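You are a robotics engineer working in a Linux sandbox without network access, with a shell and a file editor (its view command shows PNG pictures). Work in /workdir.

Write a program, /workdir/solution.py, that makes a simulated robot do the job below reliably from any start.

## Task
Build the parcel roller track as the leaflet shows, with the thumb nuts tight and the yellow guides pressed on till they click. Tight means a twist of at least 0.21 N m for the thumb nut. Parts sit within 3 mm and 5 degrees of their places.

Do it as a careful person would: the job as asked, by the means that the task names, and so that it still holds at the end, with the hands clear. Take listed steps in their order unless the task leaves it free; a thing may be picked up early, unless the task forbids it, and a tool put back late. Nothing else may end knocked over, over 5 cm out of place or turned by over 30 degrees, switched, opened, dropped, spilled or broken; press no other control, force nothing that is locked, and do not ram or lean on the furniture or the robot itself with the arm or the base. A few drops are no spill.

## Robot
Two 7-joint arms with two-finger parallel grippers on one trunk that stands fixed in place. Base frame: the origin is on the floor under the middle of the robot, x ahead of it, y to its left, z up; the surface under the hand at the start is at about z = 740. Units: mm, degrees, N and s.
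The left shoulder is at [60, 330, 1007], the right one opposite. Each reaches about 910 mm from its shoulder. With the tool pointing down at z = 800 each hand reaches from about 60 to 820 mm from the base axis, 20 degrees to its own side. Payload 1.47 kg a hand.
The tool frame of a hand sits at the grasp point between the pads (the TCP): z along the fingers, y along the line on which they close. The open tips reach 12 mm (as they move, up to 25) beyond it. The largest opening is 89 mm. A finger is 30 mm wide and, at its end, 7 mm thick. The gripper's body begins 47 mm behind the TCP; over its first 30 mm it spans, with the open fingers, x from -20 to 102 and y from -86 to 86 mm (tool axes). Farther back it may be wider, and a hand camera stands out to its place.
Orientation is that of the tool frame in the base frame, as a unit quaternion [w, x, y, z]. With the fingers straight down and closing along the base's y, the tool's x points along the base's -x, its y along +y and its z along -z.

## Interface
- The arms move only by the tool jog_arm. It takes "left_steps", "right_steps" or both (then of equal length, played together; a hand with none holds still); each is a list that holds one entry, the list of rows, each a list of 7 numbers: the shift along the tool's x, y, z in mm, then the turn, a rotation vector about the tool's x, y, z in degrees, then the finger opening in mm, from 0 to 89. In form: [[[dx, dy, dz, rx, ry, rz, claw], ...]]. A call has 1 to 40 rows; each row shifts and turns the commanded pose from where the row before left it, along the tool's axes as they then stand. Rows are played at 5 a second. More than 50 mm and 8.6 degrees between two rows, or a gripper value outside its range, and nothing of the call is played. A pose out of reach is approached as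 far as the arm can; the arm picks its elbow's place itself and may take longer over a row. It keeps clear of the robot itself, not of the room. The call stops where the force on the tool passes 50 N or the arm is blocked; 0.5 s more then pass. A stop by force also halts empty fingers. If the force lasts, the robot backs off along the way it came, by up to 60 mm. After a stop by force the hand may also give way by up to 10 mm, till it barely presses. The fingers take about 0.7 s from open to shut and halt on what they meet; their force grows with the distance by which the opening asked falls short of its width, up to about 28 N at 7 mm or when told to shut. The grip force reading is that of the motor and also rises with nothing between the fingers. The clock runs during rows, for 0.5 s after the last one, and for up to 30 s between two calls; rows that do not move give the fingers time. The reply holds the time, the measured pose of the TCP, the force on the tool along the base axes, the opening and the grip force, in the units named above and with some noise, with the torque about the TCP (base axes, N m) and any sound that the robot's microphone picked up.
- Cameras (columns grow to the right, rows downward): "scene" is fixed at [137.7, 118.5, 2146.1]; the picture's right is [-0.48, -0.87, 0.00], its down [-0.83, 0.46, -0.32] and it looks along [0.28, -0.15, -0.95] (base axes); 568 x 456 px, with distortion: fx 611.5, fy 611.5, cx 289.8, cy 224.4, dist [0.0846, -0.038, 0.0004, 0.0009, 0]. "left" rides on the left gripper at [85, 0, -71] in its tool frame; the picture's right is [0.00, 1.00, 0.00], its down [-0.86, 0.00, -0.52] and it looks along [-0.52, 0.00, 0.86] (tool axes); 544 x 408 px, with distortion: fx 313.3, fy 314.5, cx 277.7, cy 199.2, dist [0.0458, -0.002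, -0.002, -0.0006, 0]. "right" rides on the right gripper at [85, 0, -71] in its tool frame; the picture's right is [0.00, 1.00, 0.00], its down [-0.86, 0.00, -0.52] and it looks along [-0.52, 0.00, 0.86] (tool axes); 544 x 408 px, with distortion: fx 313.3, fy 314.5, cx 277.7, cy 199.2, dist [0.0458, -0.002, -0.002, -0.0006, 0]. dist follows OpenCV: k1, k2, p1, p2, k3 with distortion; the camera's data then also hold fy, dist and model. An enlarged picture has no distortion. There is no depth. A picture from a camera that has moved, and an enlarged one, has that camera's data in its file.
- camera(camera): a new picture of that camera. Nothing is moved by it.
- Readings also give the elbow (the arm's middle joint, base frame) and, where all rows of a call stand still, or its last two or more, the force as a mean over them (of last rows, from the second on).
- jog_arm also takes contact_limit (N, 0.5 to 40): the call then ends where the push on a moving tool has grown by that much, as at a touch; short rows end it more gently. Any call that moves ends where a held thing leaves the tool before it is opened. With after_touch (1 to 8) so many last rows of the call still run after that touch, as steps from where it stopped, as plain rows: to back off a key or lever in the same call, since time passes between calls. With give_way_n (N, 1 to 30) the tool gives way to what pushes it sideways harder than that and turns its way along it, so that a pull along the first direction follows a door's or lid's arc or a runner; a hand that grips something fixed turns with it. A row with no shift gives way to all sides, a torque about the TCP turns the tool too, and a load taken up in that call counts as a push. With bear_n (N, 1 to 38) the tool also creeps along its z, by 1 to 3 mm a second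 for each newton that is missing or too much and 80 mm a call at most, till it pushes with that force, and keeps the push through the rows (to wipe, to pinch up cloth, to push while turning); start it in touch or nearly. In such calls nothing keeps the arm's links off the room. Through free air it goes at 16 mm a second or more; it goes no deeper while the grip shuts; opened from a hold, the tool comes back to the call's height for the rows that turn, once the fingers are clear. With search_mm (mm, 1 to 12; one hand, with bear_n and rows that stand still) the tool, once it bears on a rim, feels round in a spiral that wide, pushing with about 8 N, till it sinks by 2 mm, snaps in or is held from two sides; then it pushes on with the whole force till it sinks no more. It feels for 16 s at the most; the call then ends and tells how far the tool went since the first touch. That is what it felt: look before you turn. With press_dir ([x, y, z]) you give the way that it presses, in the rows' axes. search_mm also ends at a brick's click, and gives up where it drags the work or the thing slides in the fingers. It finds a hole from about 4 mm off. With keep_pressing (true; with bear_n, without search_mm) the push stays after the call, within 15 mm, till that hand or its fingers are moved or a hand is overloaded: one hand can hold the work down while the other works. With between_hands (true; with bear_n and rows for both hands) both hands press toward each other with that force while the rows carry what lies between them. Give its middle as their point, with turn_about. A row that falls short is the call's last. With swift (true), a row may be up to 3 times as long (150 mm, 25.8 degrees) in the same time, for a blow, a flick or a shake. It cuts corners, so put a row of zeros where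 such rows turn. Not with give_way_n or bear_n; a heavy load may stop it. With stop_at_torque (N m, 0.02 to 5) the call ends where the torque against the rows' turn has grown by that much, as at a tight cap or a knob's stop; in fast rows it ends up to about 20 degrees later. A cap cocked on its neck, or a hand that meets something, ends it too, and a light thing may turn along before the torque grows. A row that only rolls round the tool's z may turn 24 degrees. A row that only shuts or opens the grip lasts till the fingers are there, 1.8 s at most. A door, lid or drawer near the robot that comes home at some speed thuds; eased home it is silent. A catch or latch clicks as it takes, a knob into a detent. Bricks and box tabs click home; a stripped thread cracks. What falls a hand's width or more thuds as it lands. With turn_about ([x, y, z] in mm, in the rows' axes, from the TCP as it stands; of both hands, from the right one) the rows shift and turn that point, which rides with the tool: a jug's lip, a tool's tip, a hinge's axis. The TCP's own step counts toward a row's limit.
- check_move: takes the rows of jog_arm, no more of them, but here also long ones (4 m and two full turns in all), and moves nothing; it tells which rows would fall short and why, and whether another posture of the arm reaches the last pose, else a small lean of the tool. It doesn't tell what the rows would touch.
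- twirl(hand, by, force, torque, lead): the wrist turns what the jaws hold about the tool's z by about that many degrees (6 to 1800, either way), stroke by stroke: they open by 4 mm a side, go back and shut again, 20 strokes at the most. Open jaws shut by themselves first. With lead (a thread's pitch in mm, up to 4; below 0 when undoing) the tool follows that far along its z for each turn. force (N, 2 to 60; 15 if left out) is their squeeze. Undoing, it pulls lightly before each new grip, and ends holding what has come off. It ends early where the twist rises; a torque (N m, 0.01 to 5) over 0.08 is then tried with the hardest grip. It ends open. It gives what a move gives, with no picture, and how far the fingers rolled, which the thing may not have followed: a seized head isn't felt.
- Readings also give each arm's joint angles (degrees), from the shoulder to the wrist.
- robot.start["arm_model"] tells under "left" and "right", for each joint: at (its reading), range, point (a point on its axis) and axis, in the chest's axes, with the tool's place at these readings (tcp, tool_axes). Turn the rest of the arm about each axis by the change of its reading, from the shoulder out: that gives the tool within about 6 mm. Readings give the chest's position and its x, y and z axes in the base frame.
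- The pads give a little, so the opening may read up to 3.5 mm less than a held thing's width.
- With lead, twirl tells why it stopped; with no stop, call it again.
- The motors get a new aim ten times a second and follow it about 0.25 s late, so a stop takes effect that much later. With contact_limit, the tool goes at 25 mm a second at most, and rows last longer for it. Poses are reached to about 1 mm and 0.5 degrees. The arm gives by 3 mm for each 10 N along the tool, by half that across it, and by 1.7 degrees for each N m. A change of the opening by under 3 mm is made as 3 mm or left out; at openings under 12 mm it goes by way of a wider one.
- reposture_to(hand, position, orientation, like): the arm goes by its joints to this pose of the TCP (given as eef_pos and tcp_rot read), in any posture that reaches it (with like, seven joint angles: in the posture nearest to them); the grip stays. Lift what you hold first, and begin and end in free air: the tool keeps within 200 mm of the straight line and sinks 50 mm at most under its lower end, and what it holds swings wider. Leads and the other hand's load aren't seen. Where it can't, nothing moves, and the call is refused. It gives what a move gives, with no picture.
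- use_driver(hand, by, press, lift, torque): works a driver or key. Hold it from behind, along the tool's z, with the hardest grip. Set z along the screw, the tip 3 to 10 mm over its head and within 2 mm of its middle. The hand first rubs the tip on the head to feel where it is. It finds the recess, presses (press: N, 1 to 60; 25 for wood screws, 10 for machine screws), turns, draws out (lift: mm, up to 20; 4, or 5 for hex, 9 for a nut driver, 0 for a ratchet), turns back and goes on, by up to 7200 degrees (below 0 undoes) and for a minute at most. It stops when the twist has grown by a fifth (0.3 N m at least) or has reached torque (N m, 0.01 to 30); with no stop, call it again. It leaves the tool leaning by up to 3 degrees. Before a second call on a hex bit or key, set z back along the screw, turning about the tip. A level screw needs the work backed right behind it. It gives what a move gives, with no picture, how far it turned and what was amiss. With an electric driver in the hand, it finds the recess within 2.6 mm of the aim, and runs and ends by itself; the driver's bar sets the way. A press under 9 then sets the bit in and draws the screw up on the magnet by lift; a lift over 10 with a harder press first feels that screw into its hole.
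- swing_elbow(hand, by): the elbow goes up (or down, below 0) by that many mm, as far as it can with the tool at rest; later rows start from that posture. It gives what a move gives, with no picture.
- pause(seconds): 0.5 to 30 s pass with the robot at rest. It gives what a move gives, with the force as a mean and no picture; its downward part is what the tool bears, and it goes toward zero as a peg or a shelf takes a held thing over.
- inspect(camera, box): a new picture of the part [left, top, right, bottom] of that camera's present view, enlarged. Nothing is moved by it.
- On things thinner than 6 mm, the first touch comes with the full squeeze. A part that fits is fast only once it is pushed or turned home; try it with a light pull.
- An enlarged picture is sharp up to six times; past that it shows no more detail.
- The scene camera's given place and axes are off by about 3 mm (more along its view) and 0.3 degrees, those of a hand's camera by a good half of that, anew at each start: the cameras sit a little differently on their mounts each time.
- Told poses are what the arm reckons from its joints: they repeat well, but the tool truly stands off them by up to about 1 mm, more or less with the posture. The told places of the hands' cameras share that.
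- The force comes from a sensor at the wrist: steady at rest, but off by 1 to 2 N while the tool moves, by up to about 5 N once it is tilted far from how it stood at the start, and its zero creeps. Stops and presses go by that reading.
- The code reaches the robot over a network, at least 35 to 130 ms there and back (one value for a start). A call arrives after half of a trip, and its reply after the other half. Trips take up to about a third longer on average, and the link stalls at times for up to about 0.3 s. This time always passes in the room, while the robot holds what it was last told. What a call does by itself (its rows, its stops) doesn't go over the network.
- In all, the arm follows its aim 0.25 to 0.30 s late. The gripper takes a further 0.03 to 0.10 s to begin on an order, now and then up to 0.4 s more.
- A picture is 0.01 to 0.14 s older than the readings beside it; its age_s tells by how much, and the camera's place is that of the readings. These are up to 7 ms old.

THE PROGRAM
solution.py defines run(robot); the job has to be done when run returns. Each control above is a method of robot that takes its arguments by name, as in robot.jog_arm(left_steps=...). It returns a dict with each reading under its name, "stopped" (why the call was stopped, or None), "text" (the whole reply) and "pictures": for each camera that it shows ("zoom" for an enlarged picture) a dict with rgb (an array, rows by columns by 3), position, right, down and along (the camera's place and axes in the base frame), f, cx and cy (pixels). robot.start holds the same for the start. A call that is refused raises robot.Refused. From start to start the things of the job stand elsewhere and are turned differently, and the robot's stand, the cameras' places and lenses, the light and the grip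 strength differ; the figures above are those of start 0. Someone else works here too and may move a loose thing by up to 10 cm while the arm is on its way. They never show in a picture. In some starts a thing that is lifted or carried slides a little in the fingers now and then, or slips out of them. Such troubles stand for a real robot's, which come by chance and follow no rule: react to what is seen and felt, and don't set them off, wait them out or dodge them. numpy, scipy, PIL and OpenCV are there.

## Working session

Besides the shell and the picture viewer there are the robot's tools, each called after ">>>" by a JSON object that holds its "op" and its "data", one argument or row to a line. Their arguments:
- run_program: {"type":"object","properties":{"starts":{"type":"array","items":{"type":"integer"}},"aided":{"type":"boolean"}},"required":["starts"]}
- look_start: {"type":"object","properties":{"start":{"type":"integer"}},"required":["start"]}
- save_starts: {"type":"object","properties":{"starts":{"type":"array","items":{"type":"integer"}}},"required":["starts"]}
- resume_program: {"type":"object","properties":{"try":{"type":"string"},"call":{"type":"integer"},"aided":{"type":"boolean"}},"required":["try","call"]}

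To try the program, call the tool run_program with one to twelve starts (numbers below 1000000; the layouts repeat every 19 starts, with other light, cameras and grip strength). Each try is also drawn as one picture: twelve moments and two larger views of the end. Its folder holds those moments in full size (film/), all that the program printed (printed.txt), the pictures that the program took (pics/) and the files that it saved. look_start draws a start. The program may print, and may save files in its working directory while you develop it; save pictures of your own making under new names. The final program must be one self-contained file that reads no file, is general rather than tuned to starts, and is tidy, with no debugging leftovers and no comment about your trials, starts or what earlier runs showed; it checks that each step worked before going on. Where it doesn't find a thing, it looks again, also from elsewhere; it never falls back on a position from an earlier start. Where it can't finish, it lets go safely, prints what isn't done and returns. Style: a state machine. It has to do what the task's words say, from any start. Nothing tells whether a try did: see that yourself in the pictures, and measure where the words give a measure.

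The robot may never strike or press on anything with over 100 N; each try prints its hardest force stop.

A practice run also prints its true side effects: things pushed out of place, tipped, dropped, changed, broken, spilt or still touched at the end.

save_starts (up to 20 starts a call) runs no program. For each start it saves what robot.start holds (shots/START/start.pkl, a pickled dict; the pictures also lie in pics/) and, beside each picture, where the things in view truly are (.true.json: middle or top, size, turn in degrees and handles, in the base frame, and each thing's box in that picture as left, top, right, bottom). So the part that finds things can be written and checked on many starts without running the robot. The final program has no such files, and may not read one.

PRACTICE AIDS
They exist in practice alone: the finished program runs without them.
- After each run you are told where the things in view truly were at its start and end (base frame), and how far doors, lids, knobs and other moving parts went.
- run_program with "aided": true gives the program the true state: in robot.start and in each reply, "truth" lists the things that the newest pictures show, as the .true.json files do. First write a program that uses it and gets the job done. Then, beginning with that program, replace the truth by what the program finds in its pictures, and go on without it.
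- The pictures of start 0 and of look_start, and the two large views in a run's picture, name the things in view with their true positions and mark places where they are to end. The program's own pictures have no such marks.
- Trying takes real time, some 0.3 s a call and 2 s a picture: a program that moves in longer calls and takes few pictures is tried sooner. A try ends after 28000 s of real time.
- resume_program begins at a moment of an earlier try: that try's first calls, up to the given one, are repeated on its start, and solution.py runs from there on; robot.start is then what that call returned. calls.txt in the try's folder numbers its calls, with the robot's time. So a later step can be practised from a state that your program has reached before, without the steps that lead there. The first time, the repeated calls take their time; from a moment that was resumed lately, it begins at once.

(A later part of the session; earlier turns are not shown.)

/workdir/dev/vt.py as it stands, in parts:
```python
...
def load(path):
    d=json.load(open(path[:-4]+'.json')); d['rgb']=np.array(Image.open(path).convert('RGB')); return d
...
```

```bash
cd /workdir; cat dev/a3.py; cut -c1-170 runs/012_start7/printed.txt | head -70
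```

```text
import time
def run(robot):
    t0=time.time()
    L=Arm(robot,'left'); A=Arm(robot,'right'); A.p=V(569,-272,808); A.R=down(90); A.claw=0
    A.to(claw=40).to(dz=80).to([500,-400,900],down(0)).go()
    for (rx,ry,ny) in ((497,120,-6),(497,178,-44),(673,120,-82)):
        R=down(0,15)
        L.to([rx,ry,860],R,claw=44).to([rx-4,ry,810]).go()
        L.to([rx-4,ry,778],step=5).go('down',contact_limit=5)
        L.to(claw=0,hold=2).go('grip')
        L.to(dz=20,step=5).to(dz=30,step=20,hold=2).go('lift'); L.pic()
        L.to([631,ny,830],R,step=30).to([631,ny,816],step=10,hold=2).go('over'); L.pic(); print(L.last['left_joint angles'])
        L.to([631,ny,785],step=2).go('place',contact_limit=4); L.pic()
        L.to(claw=30,hold=1).to(dz=60).go('off'); print([(t['centre'],t['yaw'],t['tilt']) for t in L.pic()['truth'] if 'roller' in t['name'] and t['centre'][1]<50], time.time()-t0)
    L.to([450,400,950],down(0)).go()
    for (gy,sx) in ((-475,701),(-527,569)):
        A.to([585,gy,850],down(0),claw=36).to([585,gy,800]).go()
        A.to([585,gy,779],step=5).go('down',contact_limit=5)
        A.to(claw=0,hold=2).go('grip')
        A.to(dz=20,step=5).to(dz=60,step=20,hold=2).go('lift'); truth(A.pic(),'guide')
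        A.to([sx,-120,860],down(90),step=30,turn=6).to([sx,-120,828],step=15,hold=2).go('over'); truth(A.pic(),'guide')
        A.to([sx,-120,800],step=1).go('place',contact_limit=3); truth(A.pic(),'guide')
        for f in (6,12,18,24,30):
            A.to(hold=5).go(f'bear{f}',bear_n=f); truth(robot.pause(seconds=0.5),'guide')
        A.to(claw=30,hold=2).to(dz=70).go('off'); truth(A.pic(),'guide'); print(time.time()-t0)
    A.to([470,-260,880],down(0),claw=40).to([470,-260,840]).go()
    A.to([470,-260,812],step=5).go('down',contact_limit=5)
    A.to(claw=0,hold=2).go('grip')
    A.to(dz=20,step=5).to(dz=50,step=20,hold=2).go('lift'); truth(A.pic(),'stop')
    A.to([636,-272.5,882],step=30).to([636,-272.5,846],step=15,hold=2).go('over'); truth(A.pic(),'stop')
    A.to([636,-272.5,810],step=2).go('place',contact_limit=4); truth(A.pic(),'stop')
    for f in (6,12,18):
        A.to(hold=5).go(f'bear{f}',bear_n=f)
    truth(A.pic(),'stop')
    A.to(claw=30,hold=2).to(dz=70).go('off'); truth(A.pic(),'stop'); print(time.time()-t0)
    A.to([450,-450,950]).go()
    robot.inspect(camera='scene',box=[190,100,410,240])
 r [ 500.2 -400.3  899.5] e [ 0.2 -0.3 -0.5] [ 0.11 -0.23  0.11] F [-0.2, -0.3, 0.2] T [0.05, -0.04, -0.02] w 39.6 0.0 t 70.7 []
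 l [493.4 120.1 809.5] e [ 0.4  0.1 -0.5] [-0.14  0.05  0.21] F [0.1, 0.1, -0.1] T [-0.03, 0.02, -0.01] w 44.0 0.0 t 73.5 []
down l [493.4 120.5 777.9] e [ 0.4  0.5 -0.1] [-0.14  0.05  0.21] F [-0.1, 0.0, 0.2] T [-0.01, 0.01, 0.0] w 44.0 0.1 t 75.5 []
grip l [493.5 119.9 778.3] e [ 0.5 -0.1  0.3] [-0.14  0.05  0.21] F [-0.1, -2.6, 0.2] T [0.21, 0.0, 0.1] w 35.6 27.8 t 77.4 []
lift l [493.2 119.7 827.7] e [ 0.2 -0.3 -0.3] [-0.14  0.05  0.21] F [0.0, 0.0, -1.2] T [0.0, 0.01, 0.0] w 24.4 28.1 t 79.7 []
over l [631.   -5.6 815.4] e [ 0.   0.4 -0.6] [-0.14  0.05  0.21] F [-0.1, -0.1, -1.2] T [0.01, -0.02, 0.0] w 24.4 27.5 t 82.6 []
[31.4, 38.7, 1.0, 91.8, -14.0, 37.5, 42.5]
place l [631.7  -6.  800. ] e [ 0.7  0.  15. ] [-0.14 -0.06  0.21] F [-0.4, -0.2, 0.2] T [0.0, -0.06, 0.01] w 24.4 27.4 t 85.5 ['stopped in row 11 (left hand): touch']
off l [631.1  -5.9 859. ] e [ 0.1  0.1 -1. ] [-0.14  0.05  0.21] F [-0.1, -0.5, -0.5] T [0.07, -0.01, 0.01] w 30.0 0.0 t 87.3 []
[([636.0, -5.0, 778.0], -90.0, 90)] 30.989798545837402
 l [493.4 178.5 810.5] e [0.4 0.5 0.5] [-0.03  0.05  0.23] F [-0.1, -0.4, 0.2] T [0.03, 0.0, 0.01] w 44.0 0.2 t 89.7 []
down l [493.3 178.4 778.7] e [0.3 0.4 0.7] [-0.03  0.05  0.23] F [0.1, -0.2, 0.1] T [0.02, 0.02, 0.0] w 44.0 0.1 t 91.7 []
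grip l [493.  177.9 778.8] e [ 0.  -0.1  0.8] [-0.24  0.05  0.08] F [-0.7, -2.8, -0.1] T [0.03, -0.03, 0.04] w 35.2 27.6 t 93.3 []
lift l [492.9 178.7 828.6] e [-0.1  0.7  0.6] [-0.13  0.05  0.1 ] F [0.0, 0.1, -1.5] T [-0.02, 0.0, -0.01] w 24.4 28.5 t 95.6 []
over l [631.5 -43.8 815.7] e [ 0.5  0.2 -0.3] [-0.13  0.07  0.1 ] F [-0.2, 0.2, -1.2] T [-0.05, -0.03, -0.01] w 24.4 27.8 t 99.0 []
[33.6, 42.8, 2.0, 84.6, -15.0, 41.2, 45.4]
place l [632.  -43.8 798.8] e [ 1.   0.2 13.8] [-0.13  0.05  0.1 ] F [-0.4, 0.0, -0.5] T [0.0, -0.07, 0.0] w 24.4 27.7 t 101.8 ['stopped in row 10 (left hand): touch']
off l [632.1 -43.1 858.8] e [1.1 0.9 0. ] [-0.13  0.05  0.1 ] F [-0.4, -0.3, -0.4] T [0.02, -0.06, 0.0] w 30.0 0.2 t 103.6 []
[([636.0, -4.0, 778.0], -90.0, 90), ([636.0, -43.0, 778.0], -90.0, 90)] 59.24260663986206
 l [669.7 120.3 810.6] e [0.7 0.3 0.6] [-0.13 -0.06  0.1 ] F [0.2, -0.1, 0.2] T [0.0, 0.03, 0.0] w 44.0 0.0 t 105.5 []
down l [669.3 120.6 778.3] e [0.3 0.6 0.3] [-0.14  0.05  0.21] F [-0.2, -0.2, -0.1] T [0.01, -0.02, 0.01] w 44.0 0.2 t 107.6 []
grip l [669.  119.8 778.3] e [ 0.  -0.2  0.3] [-0.13  0.05  0.1 ] F [0.1, -1.4, 0.0] T [0.02, 0.02, -0.08] w 35.6 28.2 t 109.0 []
lift l [669.5 120.3 828.5] e [0.5 0.3 0.5] [-0.01  0.07  0.11] F [0.0, -0.1, -1.2] T [0.0, 0.01, 0.0] w 24.4 27.5 t 111.3 []
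over l [631.5 -82.1 816.3] e [ 0.5 -0.1  0.3] [-0.01  0.07  0.11] F [0.0, -0.2, -1.4] T [0.01, 0.01, 0.0] w 24.4 28.3 t 114.4 []
[37.3, 47.7, 1.0, 75.8, -13.8, 45.6, 46.7]
place l [631.2 -81.9 806.7] e [ 0.2  0.1 21.7] [-0.01  0.18  0.11] F [-0.2, 0.5, -1.4] T [-0.08, -0.02, -0.03] w 24.4 27.2 t 116.6 ['stopped in row 7 (left hand): touch']
off l [631.5 -82.  867. ] e [0.5 0.  0.3] [-0.13  0.07  0.1 ] F [0.0, 0.2, 0.0] T [-0.04, 0.01, -0.02] w 30.0 0.0 t 118.6 []
[([636.0, -81.0, 778.0], -90.0, 90), ([636.0, -4.0, 778.0], -90.0, 90), ([636.0, -43.0, 778.0], -90.0, 90)] 86.60428857803345
 l [450.4 400.5 951.5] e [0.4 0.5 1.5] [-0.11  0.11 -0.23] F [0.3, -0.4, -0.2] T [0.06, 0.01, -0.01] w 30.0 0.1 t 121.8 []
 r [ 585.6 -475.7  799.7] e [ 0.6 -0.7 -0.3] [ 0.11 -0.11  0.23] F [-0.3, 0.1, 0.2] T [-0.01, -0.05, 0.0] w 35.6 0.0 t 123.4 []
down r [ 585.3 -475.   778.5] e [ 0.3  0.  -0.5] [ 0.11 -0.11  0.23] F [-0.1, 0.1, 0.3] T [-0.01, -0.02, 0.01] w 35.6 0.1 t 125.1 []
grip r [ 585.3 -475.   778.5] e [ 0.3  0.  -0.5] [ 0.11 -0.11  0.23] F [-0.2, 0.1, 0.3] T [0.0, -0.03, 0.0] w 0.0 23.2 t 126.7 []
lift r [ 585.4 -475.1  858.5] e [ 0.4 -0.1 -0.5] [ 0.11 -0.11  0.23] F [-0.4, 0.0, 0.1] T [0.0, -0.05, 0.0] w 0.0 22.6 t 129.2 []
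[([577.0, -399.0, 759.0], -9.0, 0, [749.0, 770.0]), ([585.0, -527.0, 759.0], 0.0, 0, [749.0, 770.0])]
over r [ 700.4 -119.2  828.4] e [-0.6  0.8  0.4] [ 0.08 -0.08  0.16] F [-0.3, 0.1, 0.3] T [-0.02, -0.05, 0.01] w 0.0 22.7 t 133.9 []
[([577.0, -399.0, 759.0], -9.0, 0, [749.0, 770.0]), ([585.0, -527.0, 759.0], 0.0, 0, [749.0, 770.0])]
place r [ 700.4 -119.2  814.7] e [-0.6  0.8 14.7] [ 0.08 -0.08  0.16] F [-0.3, 0.2, 0.8] T [-0.05, -0.02, 0.01] w 0.0 22.4 t 138.2 ['stopped in row 17 (right hand): touch
[([577.0, -399.0, 759.0], -9.0, 0, [749.0, 770.0]), ([585.0, -527.0, 759.0], 0.0, 0, [749.0, 770.0])]
bear6 r [ 700.6 -119.1  814.7] e [-0.4  0.9  0. ] [ 0.08 -0.08  0.16] F [-3.7, -1.0, 6.1] T [-0.09, 0.04, -0.01] w 0.0 22.4 t 140.2 []
[([577.0, -399.0, 759.0], -9.0, 0, [749.0, 770.0]), ([585.0, -527.0, 759.0], 0.0, 0, [749.0, 770.0])]
bear12 r [ 700.7 -119.1  814.6] e [-0.3  0.9 -0.1] [ 0.08 -0.24  0.  ] F [-6.9, -2.1, 11.9] T [-0.12, 0.13, -0.03] w 0.0 21.9 t 143.1 []
[([577.0, -399.0, 759.0], -9.0, 0, [749.0, 770.0]), ([585.0, -527.0, 759.0], 0.0, 0, [749.0, 770.0])]
bear18 r [ 700.6 -119.1  814.6] e [-0.4  0.9  0. ] [ 0.08 -0.41  0.  ] F [-8.9, -3.4, 18.0] T [-0.16, 0.18, -0.02] w 0.0 21.9 t 146.1 []
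[([578.0, -399.0, 759.0], -9.0, 0, [749.0, 770.0]), ([585.0, -526.0, 759.0], 0.0, 0, [749.0, 770.0])]
bear24 r [ 700.7 -119.   814.6] e [-0.3  1.   0. ] [ 0.08 -0.57  0.  ] F [-13.2, -4.9, 25.0] T [-0.2, 0.26, -0.01] w 0.0 22.1 t 149.0 []
[([578.0, -399.0, 759.0], -9.0, 0, [749.0, 770.0]), ([585.0, -526.0, 759.0], 0.0, 0, [749.0, 770.0])]
bear30 r [ 700.9 -119.   814.7] e [-0.1  1.   0.1] [ 0.08 -0.57  0.  ] F [-15.7, -5.1, 30.2] T [-0.23, 0.36, 0.0] w 0.0 21.6 t 152.0 []
[([578.0, -399.0, 759.0], -9.0, 0, [749.0, 770.0]), ([585.0, -526.0, 759.0], 0.0, 0, [749.0, 770.0])]
off r [ 699.9 -119.1  862.5] e [ -1.1   0.9 -22.2] [ 0.24 -0.08  0.  ] F [-0.1, 0.3, 0.5] T [-0.04, -0.02, 0.01] w 30.0 0.0 t 155.3 []
[([578.0, -399.0, 759.0], -9.0, 0, [749.0, 770.0]), ([585.0, -526.0, 759.0], 0.0, 0, [749.0, 770.0])]
178.79645252227783
 r [ 586.1 -526.9  777.3] e [  1.1   0.1 -22.7] [-0.11 -0.11 -0.  ] F [-0.2, 0.1, 0.4] T [-0.03, -0.06, 0.0] w 36.0 0.1 t 158.9 []
down r [ 585.6 -526.9  773.7] e [ 0.6  0.1 -5.3] [ 0.   -0.11  0.11] F [-0.6, -0.1, 0.7] T [0.02, 0.0, 0.01] w 36.0 0.1 t 160.1 ['stopped in row 3 (right hand): touch']
grip r [ 586.1 -527.   774.4] e [1.1 0.  0.7] [-0.11 -0.11  0.11] F [-1.0, 0.4, 1.3] T [-0.05, -0.24, 0.0] w 13.6 27.5 t 161.7 []
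lift r [ 585.3 -526.5  854.1] e [0.3 0.5 0.4] [-0.11 -0.11  0.11] F [-0.3, 0.4, -0.7] T [-0.05, -0.07, 0.0] w 13.6 28.3 t 164.1 []
[([578.0, -399.0, 759.0], -9.0, 0, [749.0, 770.0]), ([584.0, -527.0, 839.0], 0.0, 0, [828.0, 850.0])]
over r [ 568.3 -119.4  827.6] e [-0.7  0.6 -0.4] [-0.   -0.16  0.16] F [-0.5, 0.3, -0.3] T [-0.04, -0.07, 0.01] w 13.6 28.3 t 168.9 []
[([578.0, -399.0, 759.0], -9.0, 0, [749.0, 770.0]), ([568.0, -121.0, 813.0], 90.0, 0, [801.0, 824.0])]
place r [ 568.9 -119.5  811.9] e [-0.1  0.5 11.9] [ 0.24 -0.08  0.16] F [-0.5, 0.4, 0.7] T [0.04, -0.07, -0.01] w 13.6 27.7 t 173.6 ['stopped in row 20 (right hand): touc
[([578.0, -399.0, 759.0], -9.0, 0, [749.0, 770.0]), ([569.0, -121.0, 797.0], 90.0, 0, [786.0, 808.0])]
bear6 r [ 569.  -119.1  811.7] e [ 0.   0.9 -0.2] [ 0.24 -0.24  0.  ] F [-2.4, 0.1, 6.9] T [0.02, 0.03, -0.04] w 13.6 27.7 t 175.5 []
[([578.0, -399.0, 759.0], -9.0, 0, [749.0, 770.0]), ([569.0, -120.0, 797.0], 90.0, 0, [786.0, 807.0])]
bear12 r [ 569.1 -119.   811.7] e [0.1 1.  0. ] [ 0.24 -0.24  0.  ] F [-3.6, -1.1, 11.9] T [0.03, 0.1, -0.04] w 13.6 27.6 t 178.5 []
[([578.0, -399.0, 759.0], -9.0, 0, [749.0, 770.0]), ([569.0, -120.0, 797.0], 90.0, 0, [786.0, 807.0])]
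bear18 r [ 569.1 -118.9  811.6] e [ 0.1  1.1 -0.1] [ 0.24 -0.24  0.  ] F [-6.4, -2.1, 17.3] T [-0.06, 0.17, -0.07] w 13.6 27.7 t 181.4 []
[([578.0, -399.0, 759.0], -9.0, 0, [749.0, 770.0]), ([569.0, -120.0, 797.0], 90.0, 0, [786.0, 807.0])]
bear24 r [ 569.5 -118.7  810.7] e [ 0.5  1.3 -0.9] [ 0.16 -0.32  0.16] F [-8.7, -3.9, 22.9] T [-0.04, 0.27, 0.01] w 13.6 27.9 t 184.4 ['heard: snap']
[([578.0, -399.0, 759.0], -9.0, 0, [749.0, 770.0]), ([570.0, -120.0, 796.0], 90.0, 0, [785.0, 806.0])]
bear30 r [ 569.6 -118.6  810.6] e [ 0.6  1.4 -0.1] [ 0.16 -0.32  0.16] F [-12.0, -5.3, 28.7] T [-0.06, 0.34, 0.01] w 13.6 28.1 t 187.4 []
[([578.0, -399.0, 759.0], -9.0, 0, [749.0, 770.0]), ([570.0, -120.0, 796.0], 90.0, 0, [785.0, 806.0])]
```

```bash
cd /workdir; cut -c1-170 runs/012_start7/printed.txt | tail -n +71; echo; cut -c1-200 runs/010_start7/printed.txt | head -60; grep -h "left the tool" -r runs/*/printed.txt | cut -c1-400 | head -3
```

```text
off r [ 567.6 -120.3  863.1] e [ -1.4  -0.3 -17.5] [ 0.16 -0.32  0.16] F [0.0, 0.2, -0.3] T [-0.04, -0.01, 0.01] w 30.0 0.1 t 190.3 []
[([578.0, -399.0, 759.0], -9.0, 0, [749.0, 770.0]), ([570.0, -120.0, 796.0], 90.0, 0, [785.0, 806.0])]
257.01444482803345
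 r [ 470.3 -260.5  822.5] e [  0.3  -0.5 -17.5] [0.11 0.   0.11] F [-0.1, 0.1, 0.1] T [-0.02, -0.02, -0.01] w 40.0 0.1 t 193.7 []
down r [ 470.3 -260.2  793.9] e [  0.3  -0.2 -18.1] [0.11 0.   0.23] F [-0.2, 0.3, 0.3] T [-0.05, -0.03, 0.0] w 40.0 0.1 t 195.5 []
grip r [ 470.1 -260.1  793.8] e [  0.1  -0.1 -18.2] [0.11 0.   0.23] F [-0.2, 0.4, 0.2] T [-0.01, -0.04, -0.01] w 12.0 28.0 t 197.2 []
lift r [ 469.4 -260.5  864.1] e [ -0.6  -0.5 -17.9] [0.11 0.   0.23] F [-0.2, 0.2, -0.2] T [-0.04, -0.03, 0.0] w 12.0 28.0 t 199.6 []
[([470.0, -261.0, 850.0], -90.0, 0, [819.0, 881.0])]
over r [ 636.2 -271.9  828.8] e [  0.2   0.6 -17.2] [ 0.11 -0.34  0.23] F [0.0, 0.2, -0.3] T [-0.03, -0.01, 0.01] w 12.0 28.0 t 202.6 []
[([636.0, -273.0, 815.0], -90.0, 0, [784.0, 846.0])]
place r [ 636.1 -271.7  817.7] e [0.1 0.8 7.7] [ 0.11 -0.23  0.23] F [-0.5, 0.5, 0.2] T [-0.04, -0.01, 0.0] w 12.0 27.5 t 205.0 ['stopped in row 8 (right hand): touch']
[([636.0, -272.0, 804.0], -90.0, 0, [773.0, 835.0])]
bear6 r [ 636.  -271.5  817.5] e [ 0.   1.  -0.2] [ 0.11 -0.34  0.11] F [-3.6, 0.4, 5.2] T [-0.06, 0.04, -0.03] w 12.0 28.1 t 207.0 []
bear12 r [ 635.7 -271.4  816.9] e [-0.3  1.1 -0.6] [ 0.11 -0.34  0.11] F [-7.5, 0.0, 11.7] T [-0.06, 0.1, -0.07] w 12.0 27.9 t 208.9 []
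bear18 r [ 635.5 -271.1  801.5] e [ -0.5   1.4 -15.4] [0.23 0.   0.23] F [-6.9, 1.7, 7.7] T [-0.02, 0.16, -0.02] w 12.0 28.1 t 210.7 []
[([636.0, -272.0, 787.0], -90.0, 0, [756.0, 818.0])]
off r [ 635.6 -272.   867.7] e [-0.4  0.5 -3.8] [ 0.23 -0.11  0.23] F [-0.2, 0.3, 0.6] T [-0.04, -0.05, 0.0] w 30.0 0.1 t 212.8 []
[([636.0, -272.0, 787.0], -90.0, 0, [756.0, 818.0])]
298.5601291656494
 r [ 451.  -449.5  945.4] e [ 1.   0.5 -4.6] [0.11 0.   0.23] F [-0.1, 0.3, 0.3] T [-0.05, -0.02, -0.01] w 30.0 0.0 t 215.6 []

post l [450.  450.3 949.6] e [ 0.   0.3 -0.4] [0.23 0.11 0.  ] F [-0.2, -0.4, -0.1] T [0.05, -0.04, -0.02] w 88.8 0.0 t 3.5 []
[12.3, -12.0, -27.8, 131.1, -6.7, 59.7, -11.7]
post r [ 549.7 -350.2  900. ] e [-0.3 -0.2  0. ] [ 0.   -0.11  0.  ] F [-0.1, -0.2, 0.2] T [0.02, -0.01, -0.02] w 88.8 0.1 t 6.9 []
[0.0, 8.1, -2.4, 118.7, 0.4, 53.2, -2.7]
 r [ 584.7 -354.5  809.4] e [-0.3  0.5 -0.6] [0.   0.11 0.  ] F [-0.4, -0.2, 0.1] T [0.03, -0.05, 0.0] w 35.6 0.1 t 8.3 []
down r [ 585.2 -354.7  781.4] e [ 0.2  0.3 -0.6] [0.   0.11 0.11] F [0.0, -0.2, 0.0] T [0.04, -0.01, -0.01] w 35.6 0.1 t 10.2 []
grip r [ 585.3 -354.8  781.5] e [ 0.3  0.2 -0.5] [ 0.   -0.11  0.11] F [0.6, -0.3, 0.1] T [0.04, 0.24, 0.02] w 8.0 27.8 t 12.0 []
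lift r [ 585.1 -355.4  861.7] e [ 0.1 -0.4 -0.3] [0.   0.11 0.11] F [0.1, -0.2, -2.3] T [0.03, 0.01, -0.01] w 8.0 27.6 t 14.7 []
[([585.0, -356.0, 846.0], 0.0, 0, [829.0, 864.0]), ([585.0, -415.0, 766.0], 0.0, 0, [749.0, 783.0])]
over r [ 701.  -119.8  814.5] e [ 0.   0.2 -0.5] [-0.08  0.08  0.16] F [0.0, -0.2, -2.2] T [0.03, 0.0, -0.02] w 8.0 28.1 t 19.9 []
[([701.0, -121.0, 799.0], 90.0, 0, [781.0, 816.0]), ([585.0, -415.0, 766.0], 0.0, 0, [749.0, 783.0])]
place r [ 700.9 -119.6  788.7] e [-0.1  0.4  8.7] [0.08 0.08 0.08] F [-0.1, -0.5, -1.7] T [0.16, -0.01, 0.01] w 8.0 27.5 t 24.0 ['stopped in row 17 (right hand): touch']
[([701.0, -120.0, 773.0], 90.0, 0, [756.0, 790.0]), ([585.0, -415.0, 766.0], 0.0, 0, [749.0, 783.0])]
off r [ 700.6 -120.3  859.2] e [-0.4 -0.3  0.5] [ 0.08 -0.08  0.08] F [-0.2, -0.2, 0.3] T [0.03, -0.05, -0.01] w 29.6 0.0 t 26.1 []
[([701.0, -120.0, 773.0], 90.0, 0, [756.0, 790.0]), ([585.0, -415.0, 766.0], 0.0, 0, [749.0, 783.0])]
 r [ 584.6 -415.   810.1] e [-0.4  0.   0.1] [ 0.11  0.23 -0.11] F [-0.1, -0.4, -0.1] T [0.07, -0.01, -0.01] w 35.6 0.0 t 29.6 []
down r [ 584.2 -415.2  782.1] e [-0.8 -0.2  0.1] [ 0.11  0.23 -0.  ] F [0.1, -0.2, 0.3] T [0.03, 0.0, -0.01] w 35.6 0.0 t 31.5 []
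grip r [ 584.3 -415.5  782.3] e [-0.7 -0.5  0.3] [ 0.11  0.11 -0.  ] F [0.3, 0.1, 2.1] T [0.01, 0.3, 0.02] w 8.0 27.4 t 33.3 []
lift r [ 584.9 -414.6  862. ] e [-0.1  0.4  0. ] [ 0.11  0.23 -0.  ] F [-0.2, -0.2, -2.3] T [0.04, -0.02, -0.02] w 8.0 27.8 t 36.0 []
[([701.0, -120.0, 773.0], 90.0, 0, [756.0, 790.0]), ([586.0, -415.0, 846.0], 0.0, 0, [829.0, 863.0])]
over r [ 568.7 -119.9  815. ] e [-0.3  0.1  0. ] [-0.08 -0.08 -0.32] F [-0.2, -0.2, -2.2] T [0.04, -0.03, 0.0] w 8.0 27.9 t 41.2 []
[([701.0, -120.0, 773.0], 90.0, 0, [756.0, 790.0]), ([569.0, -119.0, 799.0], 90.0, 0, [782.0, 816.0])]
place r [ 569.  -119.4  789.3] e [0.  0.6 9.3] [-0.08 -0.08 -0.16] F [0.0, -0.1, -2.1] T [0.04, -0.08, 0.05] w 8.0 27.9 t 45.2 ['stopped in row 16 (right hand): touch']
[([701.0, -120.0, 773.0], 90.0, 0, [756.0, 790.0]), ([569.0, -119.0, 773.0], 90.0, 0, [756.0, 790.0])]
off r [ 568.2 -119.6  859.2] e [-0.8  0.4 -0.1] [-0.08 -0.24 -0.16] F [-0.2, -0.5, -0.2] T [0.06, -0.02, -0.01] w 29.6 0.0 t 47.1 []
[([701.0, -120.0, 773.0], 90.0, 0, [756.0, 790.0]), ([569.0, -119.0, 773.0], 90.0, 0, [756.0, 790.0])]
 r [ 467.  -108.6  815.7] e [0.  0.4 0.7] [-0.11 -0.12  0.06] F [0.2, 0.0, 0.2] T [0.02, 0.02, -0.02] w 49.6 0.0 t 50.3 []
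down r [ 467.  -108.7  792.6] e [0.  0.3 0.6] [-0.11 -0.12  0.18] F [0.0, -0.2, 0.2] T [0.03, 0.0, -0.01] w 49.6 0.0 t 52.1 []
grip r [ 466.9 -108.8  792.4] e [-0.1  0.2  0.4] [-0.11 -0.12  0.18] F [-0.2, -0.1, 0.1] T [0.0, -0.02, -0.01] w 30.8 27.8 t 54.1 []
lift r [ 466.8 -109.3  862.6] e [-0.2 -0.3  0.6] [-0.11 -0.12  0.18] F [-0.3, 0.1, -0.4] T [-0.01, -0.04, -0.01] w 30.8 28.0 t 56.9 []
[([511.0, 51.0, 767.0], -32.0, 0, [749.0, 786.0]), ([467.0, -110.0, 838.0], -141.0, 0, [819.0, 856.0]), ([450.0, -184.0, 767.0], 83.0, 0, [749.0, 786.0]), ([751.0, -177.0, 767.0], -174.0, 0, [749.0, 7
over r [ 568.9 -272.   825.4] e [-0.1  0.   0.4] [ 0.08 -0.08 -0.16] F [0.0, -0.2, -0.1] T [0.02, -0.01, -0.01] w 30.8 27.7 t 61.1 []
[([511.0, 51.0, 767.0], -32.0, 0, [749.0, 786.0]), ([569.0, -273.0, 801.0], -60.0, 0, [782.0, 819.0]), ([450.0, -184.0, 767.0], 83.0, 0, [749.0, 786.0]), ([751.0, -177.0, 767.0], -174.0, 0, [749.0, 78
place r [ 568.8 -271.3  811. ] e [-0.2  0.7 11. ] [ 0.08 -0.08 -0.08] F [-1.0, 1.1, 0.4] T [0.06, -0.03, 0.01] w 30.8 28.0 t 65.0 ['stopped in row 16 (right hand): touch']
[([511.0, 51.0, 767.0], -32.0, 0, [749.0, 786.0]), ([569.0, -272.0, 786.0], -60.0, 0, [767.0, 804.0]), ([450.0, -184.0, 767.0], 83.0, 0, [749.0, 786.0]), ([751.0, -177.0, 767.0], -174.0, 0, [749.0, 78
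bear r [ 568.8 -271.4  811. ] e [-0.2  0.6  0. ] [ 0.08 -0.08 -0.08] F [-2.9, 1.8, 5.7] T [0.06, 0.09, 0.0] w 30.8 27.7 t 66.6 []
[([511.0, 51.0, 767.0], -32.0, 0, [749.0, 786.0]), ([569.0, -272.0, 786.0], -60.0, 0, [767.0, 804.0]), ([450.0, -184.0, 767.0], 83.0, 0, [749.0, 786.0]), ([751.0, -177.0, 767.0], -174.0, 0, [749.0, 78
over r [ 680.  -162.7  862. ] e [-21.  -42.7  47. ] [  0.08   0.08 -16.01] F [0.2, -0.3, -0.2] T [0.05, 0.01, 0.0] w 0.0 22.0 t 18.2 ['stopped in row 13 (right hand): the held thing left the tool; the commanded pose is now the measured one']
```

```bash
cd /workdir; cut -c1-230 runs/011_start7/printed.txt | tail -22; ls runs/011_start7; grep -rh "crack" runs/*/printed.txt | head
```

```text
k30 r [ 568.4 -271.9  801. ] e [-0.6   0.1  -3.54] [-0.06  0.1   0.26] F [-2.8, 0.4, 1.2] T [-0.03, -0.07, 0.02] w 30.8 28.2 t 190.6 []
k31 r [ 568.6 -271.8  801.1] e [-0.4   0.2  -3.23] [0.14 0.21 0.  ] F [-2.6, 0.5, 1.5] T [-0.01, -0.04, 0.04] w 30.8 28.0 t 195.3 []
[([569.0, -272.0, 779.0], 175.0, [761.0, 798.0])]
k32 r [ 568.1 -272.1  801.1] e [-0.9  -0.1  -3.02] [-0.1  -0.06  0.1 ] F [-3.1, 0.9, 1.2] T [-0.04, -0.07, 0.03] w 30.8 27.7 t 200.3 []
k33 r [ 568.2 -271.7  801.4] e [-0.8   0.3  -2.52] [-0.02  0.26  0.1 ] F [-0.2, 0.6, 0.1] T [-0.05, -0.02, -0.02] w 30.8 28.2 t 205.6 []
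k34 r [ 568.1 -272.2  800.7] e [-0.9  -0.2  -3.01] [-0.06  0.1   0.  ] F [-2.9, 0.4, 1.1] T [-0.06, -0.07, 0.03] w 30.8 27.9 t 210.5 []
k35 r [ 568.2 -272.   800.9] e [-0.8  0.  -2.6] [0.14 0.21 0.  ] F [-3.0, 0.4, 1.4] T [-0.03, -0.07, 0.07] w 30.8 27.7 t 215.2 []
[([569.0, -272.0, 778.0], -66.0, [760.0, 797.0])]
k36 r [ 569.  -271.9  801. ] e [ 0.    0.1  -2.29] [ 0.    0.   46.83] F [0.7, 0.9, 0.3] T [-0.14, 0.14, -0.26] w 30.8 27.7 t 218.6 ['stopped in row 4 (right hand): the torque grew by the amount asked']
[([569.0, -272.0, 778.0], -79.0, [760.0, 797.0])]
more r [ 569.  -271.9  801. ] e [0. 0. 0.] [0.   0.   1.28] F [-1.4, 0.4, 0.8] T [0.03, -0.33, 0.33] w 30.8 27.4 t 220.0 []
more r [ 569.  -271.9  801. ] e [0. 0. 0.] [0.07 0.09 1.26] F [0.3, 0.5, 0.3] T [-0.07, -0.34, 0.37] w 30.8 27.6 t 221.2 []
more r [ 568.9 -271.9  801. ] e [-0.1  0.   0. ] [0.08 0.09 1.25] F [1.2, -0.8, 0.3] T [-0.05, 0.31, 0.35] w 30.8 27.6 t 222.5 []
more r [ 568.9 -271.7  800.9] e [-0.1  0.2 -0.1] [0.08 0.08 1.49] F [0.0, 0.8, 0.4] T [-0.02, -0.29, 0.43] w 30.8 27.8 t 223.7 []
more r [ 568.9 -272.1  801. ] e [-0.1 -0.2  0. ] [0.08 0.24 1.25] F [1.7, 0.4, 0.5] T [-0.13, -0.14, 0.34] w 30.8 28.2 t 224.9 []
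more r [ 568.9 -271.6  800.9] e [-0.1  0.3 -0.1] [0.25 0.24 1.49] F [0.4, 1.2, 0.4] T [-0.04, -0.37, 0.34] w 30.8 28.3 t 226.2 []
more r [ 568.7 -271.4  801. ] e [-0.3  0.5  0. ] [0.25 0.07 1.49] F [-0.3, 0.4, 0.1] T [-0.02, -0.31, 0.33] w 30.8 27.5 t 227.4 []
more r [ 568.6 -271.6  801. ] e [-0.4  0.3  0. ] [0.25 0.07 1.  ] F [-0.7, 1.7, 2.0] T [0.1, 0.17, 0.25] w 30.4 28.1 t 228.7 []
more r [ 568.6 -272.3  800.8] e [-0.4 -0.4 -0.2] [0.09 0.07 0.92] F [2.5, 0.2, 0.3] T [-0.07, 0.27, 0.13] w 30.4 27.9 t 229.9 []
more r [ 568.7 -271.8  800.8] e [-0.3  0.1 -0.2] [0.11 0.23 1.24] F [-2.0, 0.3, 2.3] T [0.1, 0.06, 0.24] w 30.0 28.3 t 231.2 []
more r [ 568.7 -271.8  800.8] e [-0.3  0.1 -0.2] [0.27 0.21 1.46] F [0.6, 0.3, 0.2] T [-0.03, -0.01, 0.29] w 30.0 28.1 t 232.4 []
more r [ 568.9 -271.4  800.8] e [-0.1  0.5 -0.2] [0.19 0.13 1.6 ] F [-0.5, 1.0, 0.3] T [-0.15, -0.09, 0.53] w 30.0 27.7 t 233.7 []
calls.txt
film
film.png
pics
printed.txt
solution.py
```

```bash
cd /workdir; df -h . | tail -1; python - <<'P'
import pickle
d=pickle.load(open('shots/3/start.pkl','rb'))
print(d.keys()); m=d['arm_model']['right']; print(m['range']); print(d['text'][:600])
P
grep -h "^grip" runs/*/printed.txt | awk '{for(i=1;i<=NF;i++) if($i=="w") print $(i+1),$(i+2)}' | sort | uniq -c | sort -k3 -n | head -40 | tr '\n' ';'; grep -l "^grip" runs/*/printed.txt
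```

```text
/dev/vda        252G  1.9G   80G   3% /
dict_keys(['stopped', 'text', 'clock', 'left_eef_pos', 'left_tcp_rot', 'left_contact_force', 'left_wrist_torque', 'left_width', 'left_finger_force', 'left_joint angles', 'left_elbow', 'right_eef_pos', 'right_tcp_rot', 'right_contact_force', 'right_wrist_torque', 'right_width', 'right_finger_force', 'right_joint angles', 'right_elbow', 'chest position', 'chest axes', 'pictures', 'arm_model'])
[[-175.0, 175.0], [-116.0, 118.0], [-175.0, 175.0], [-3.0, 181.0], [-175.0, 175.0], [-95.0, 178.0], [-175.0, 175.0]]
clock: 0.0
left_eef_pos: [384.5, 256.9, 1075.5]
left_tcp_rot: [0.001, -0.001, 1.0, 0.0]
left_contact_force: [0.0, 0.0, 0.0]
left_wrist_torque: [0.0, 0.0, 0.0]
left_width: 88.8
left_finger_force: 0.1
left_joint angles: [81.9, -48.1, -44.3, 123.5, -31.6, 94.2, -133.8]
left_elbow: [68.9, 526.0, 1230.8]
right_eef_pos: [508.4, -91.0, 1013.1]
right_tcp_rot: [0.0, 0.0, 1.0, 0.0]
right_contact_force: [0.0, 0.0, 0.0]
right_wrist_torque: [0.0, 0.0, 0.0]
right_width: 88.8
right_finger_force: 0.1
right_joint angles: [7.0, 6.3, 22.2, 102.3, -2.5, 71.8, -150.1]
right_elbow: [138.0, -300.0, 1293.0]
chest pos
      1 0.0 23.2;      1 8.0 27.4;      1 13.6 27.5;      1 35.2 27.6;      1 30.8 27.8;      1 35.6 27.8;      1 8.0 27.8;      1 7.9 27.9;      1 12.0 28.0;      1 35.6 28.2;      1 7.9 28.2;      1 30.0 28.3;runs/009_start0/printed.txt
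runs/010_start7/printed.txt
runs/012_start7/printed.txt
```

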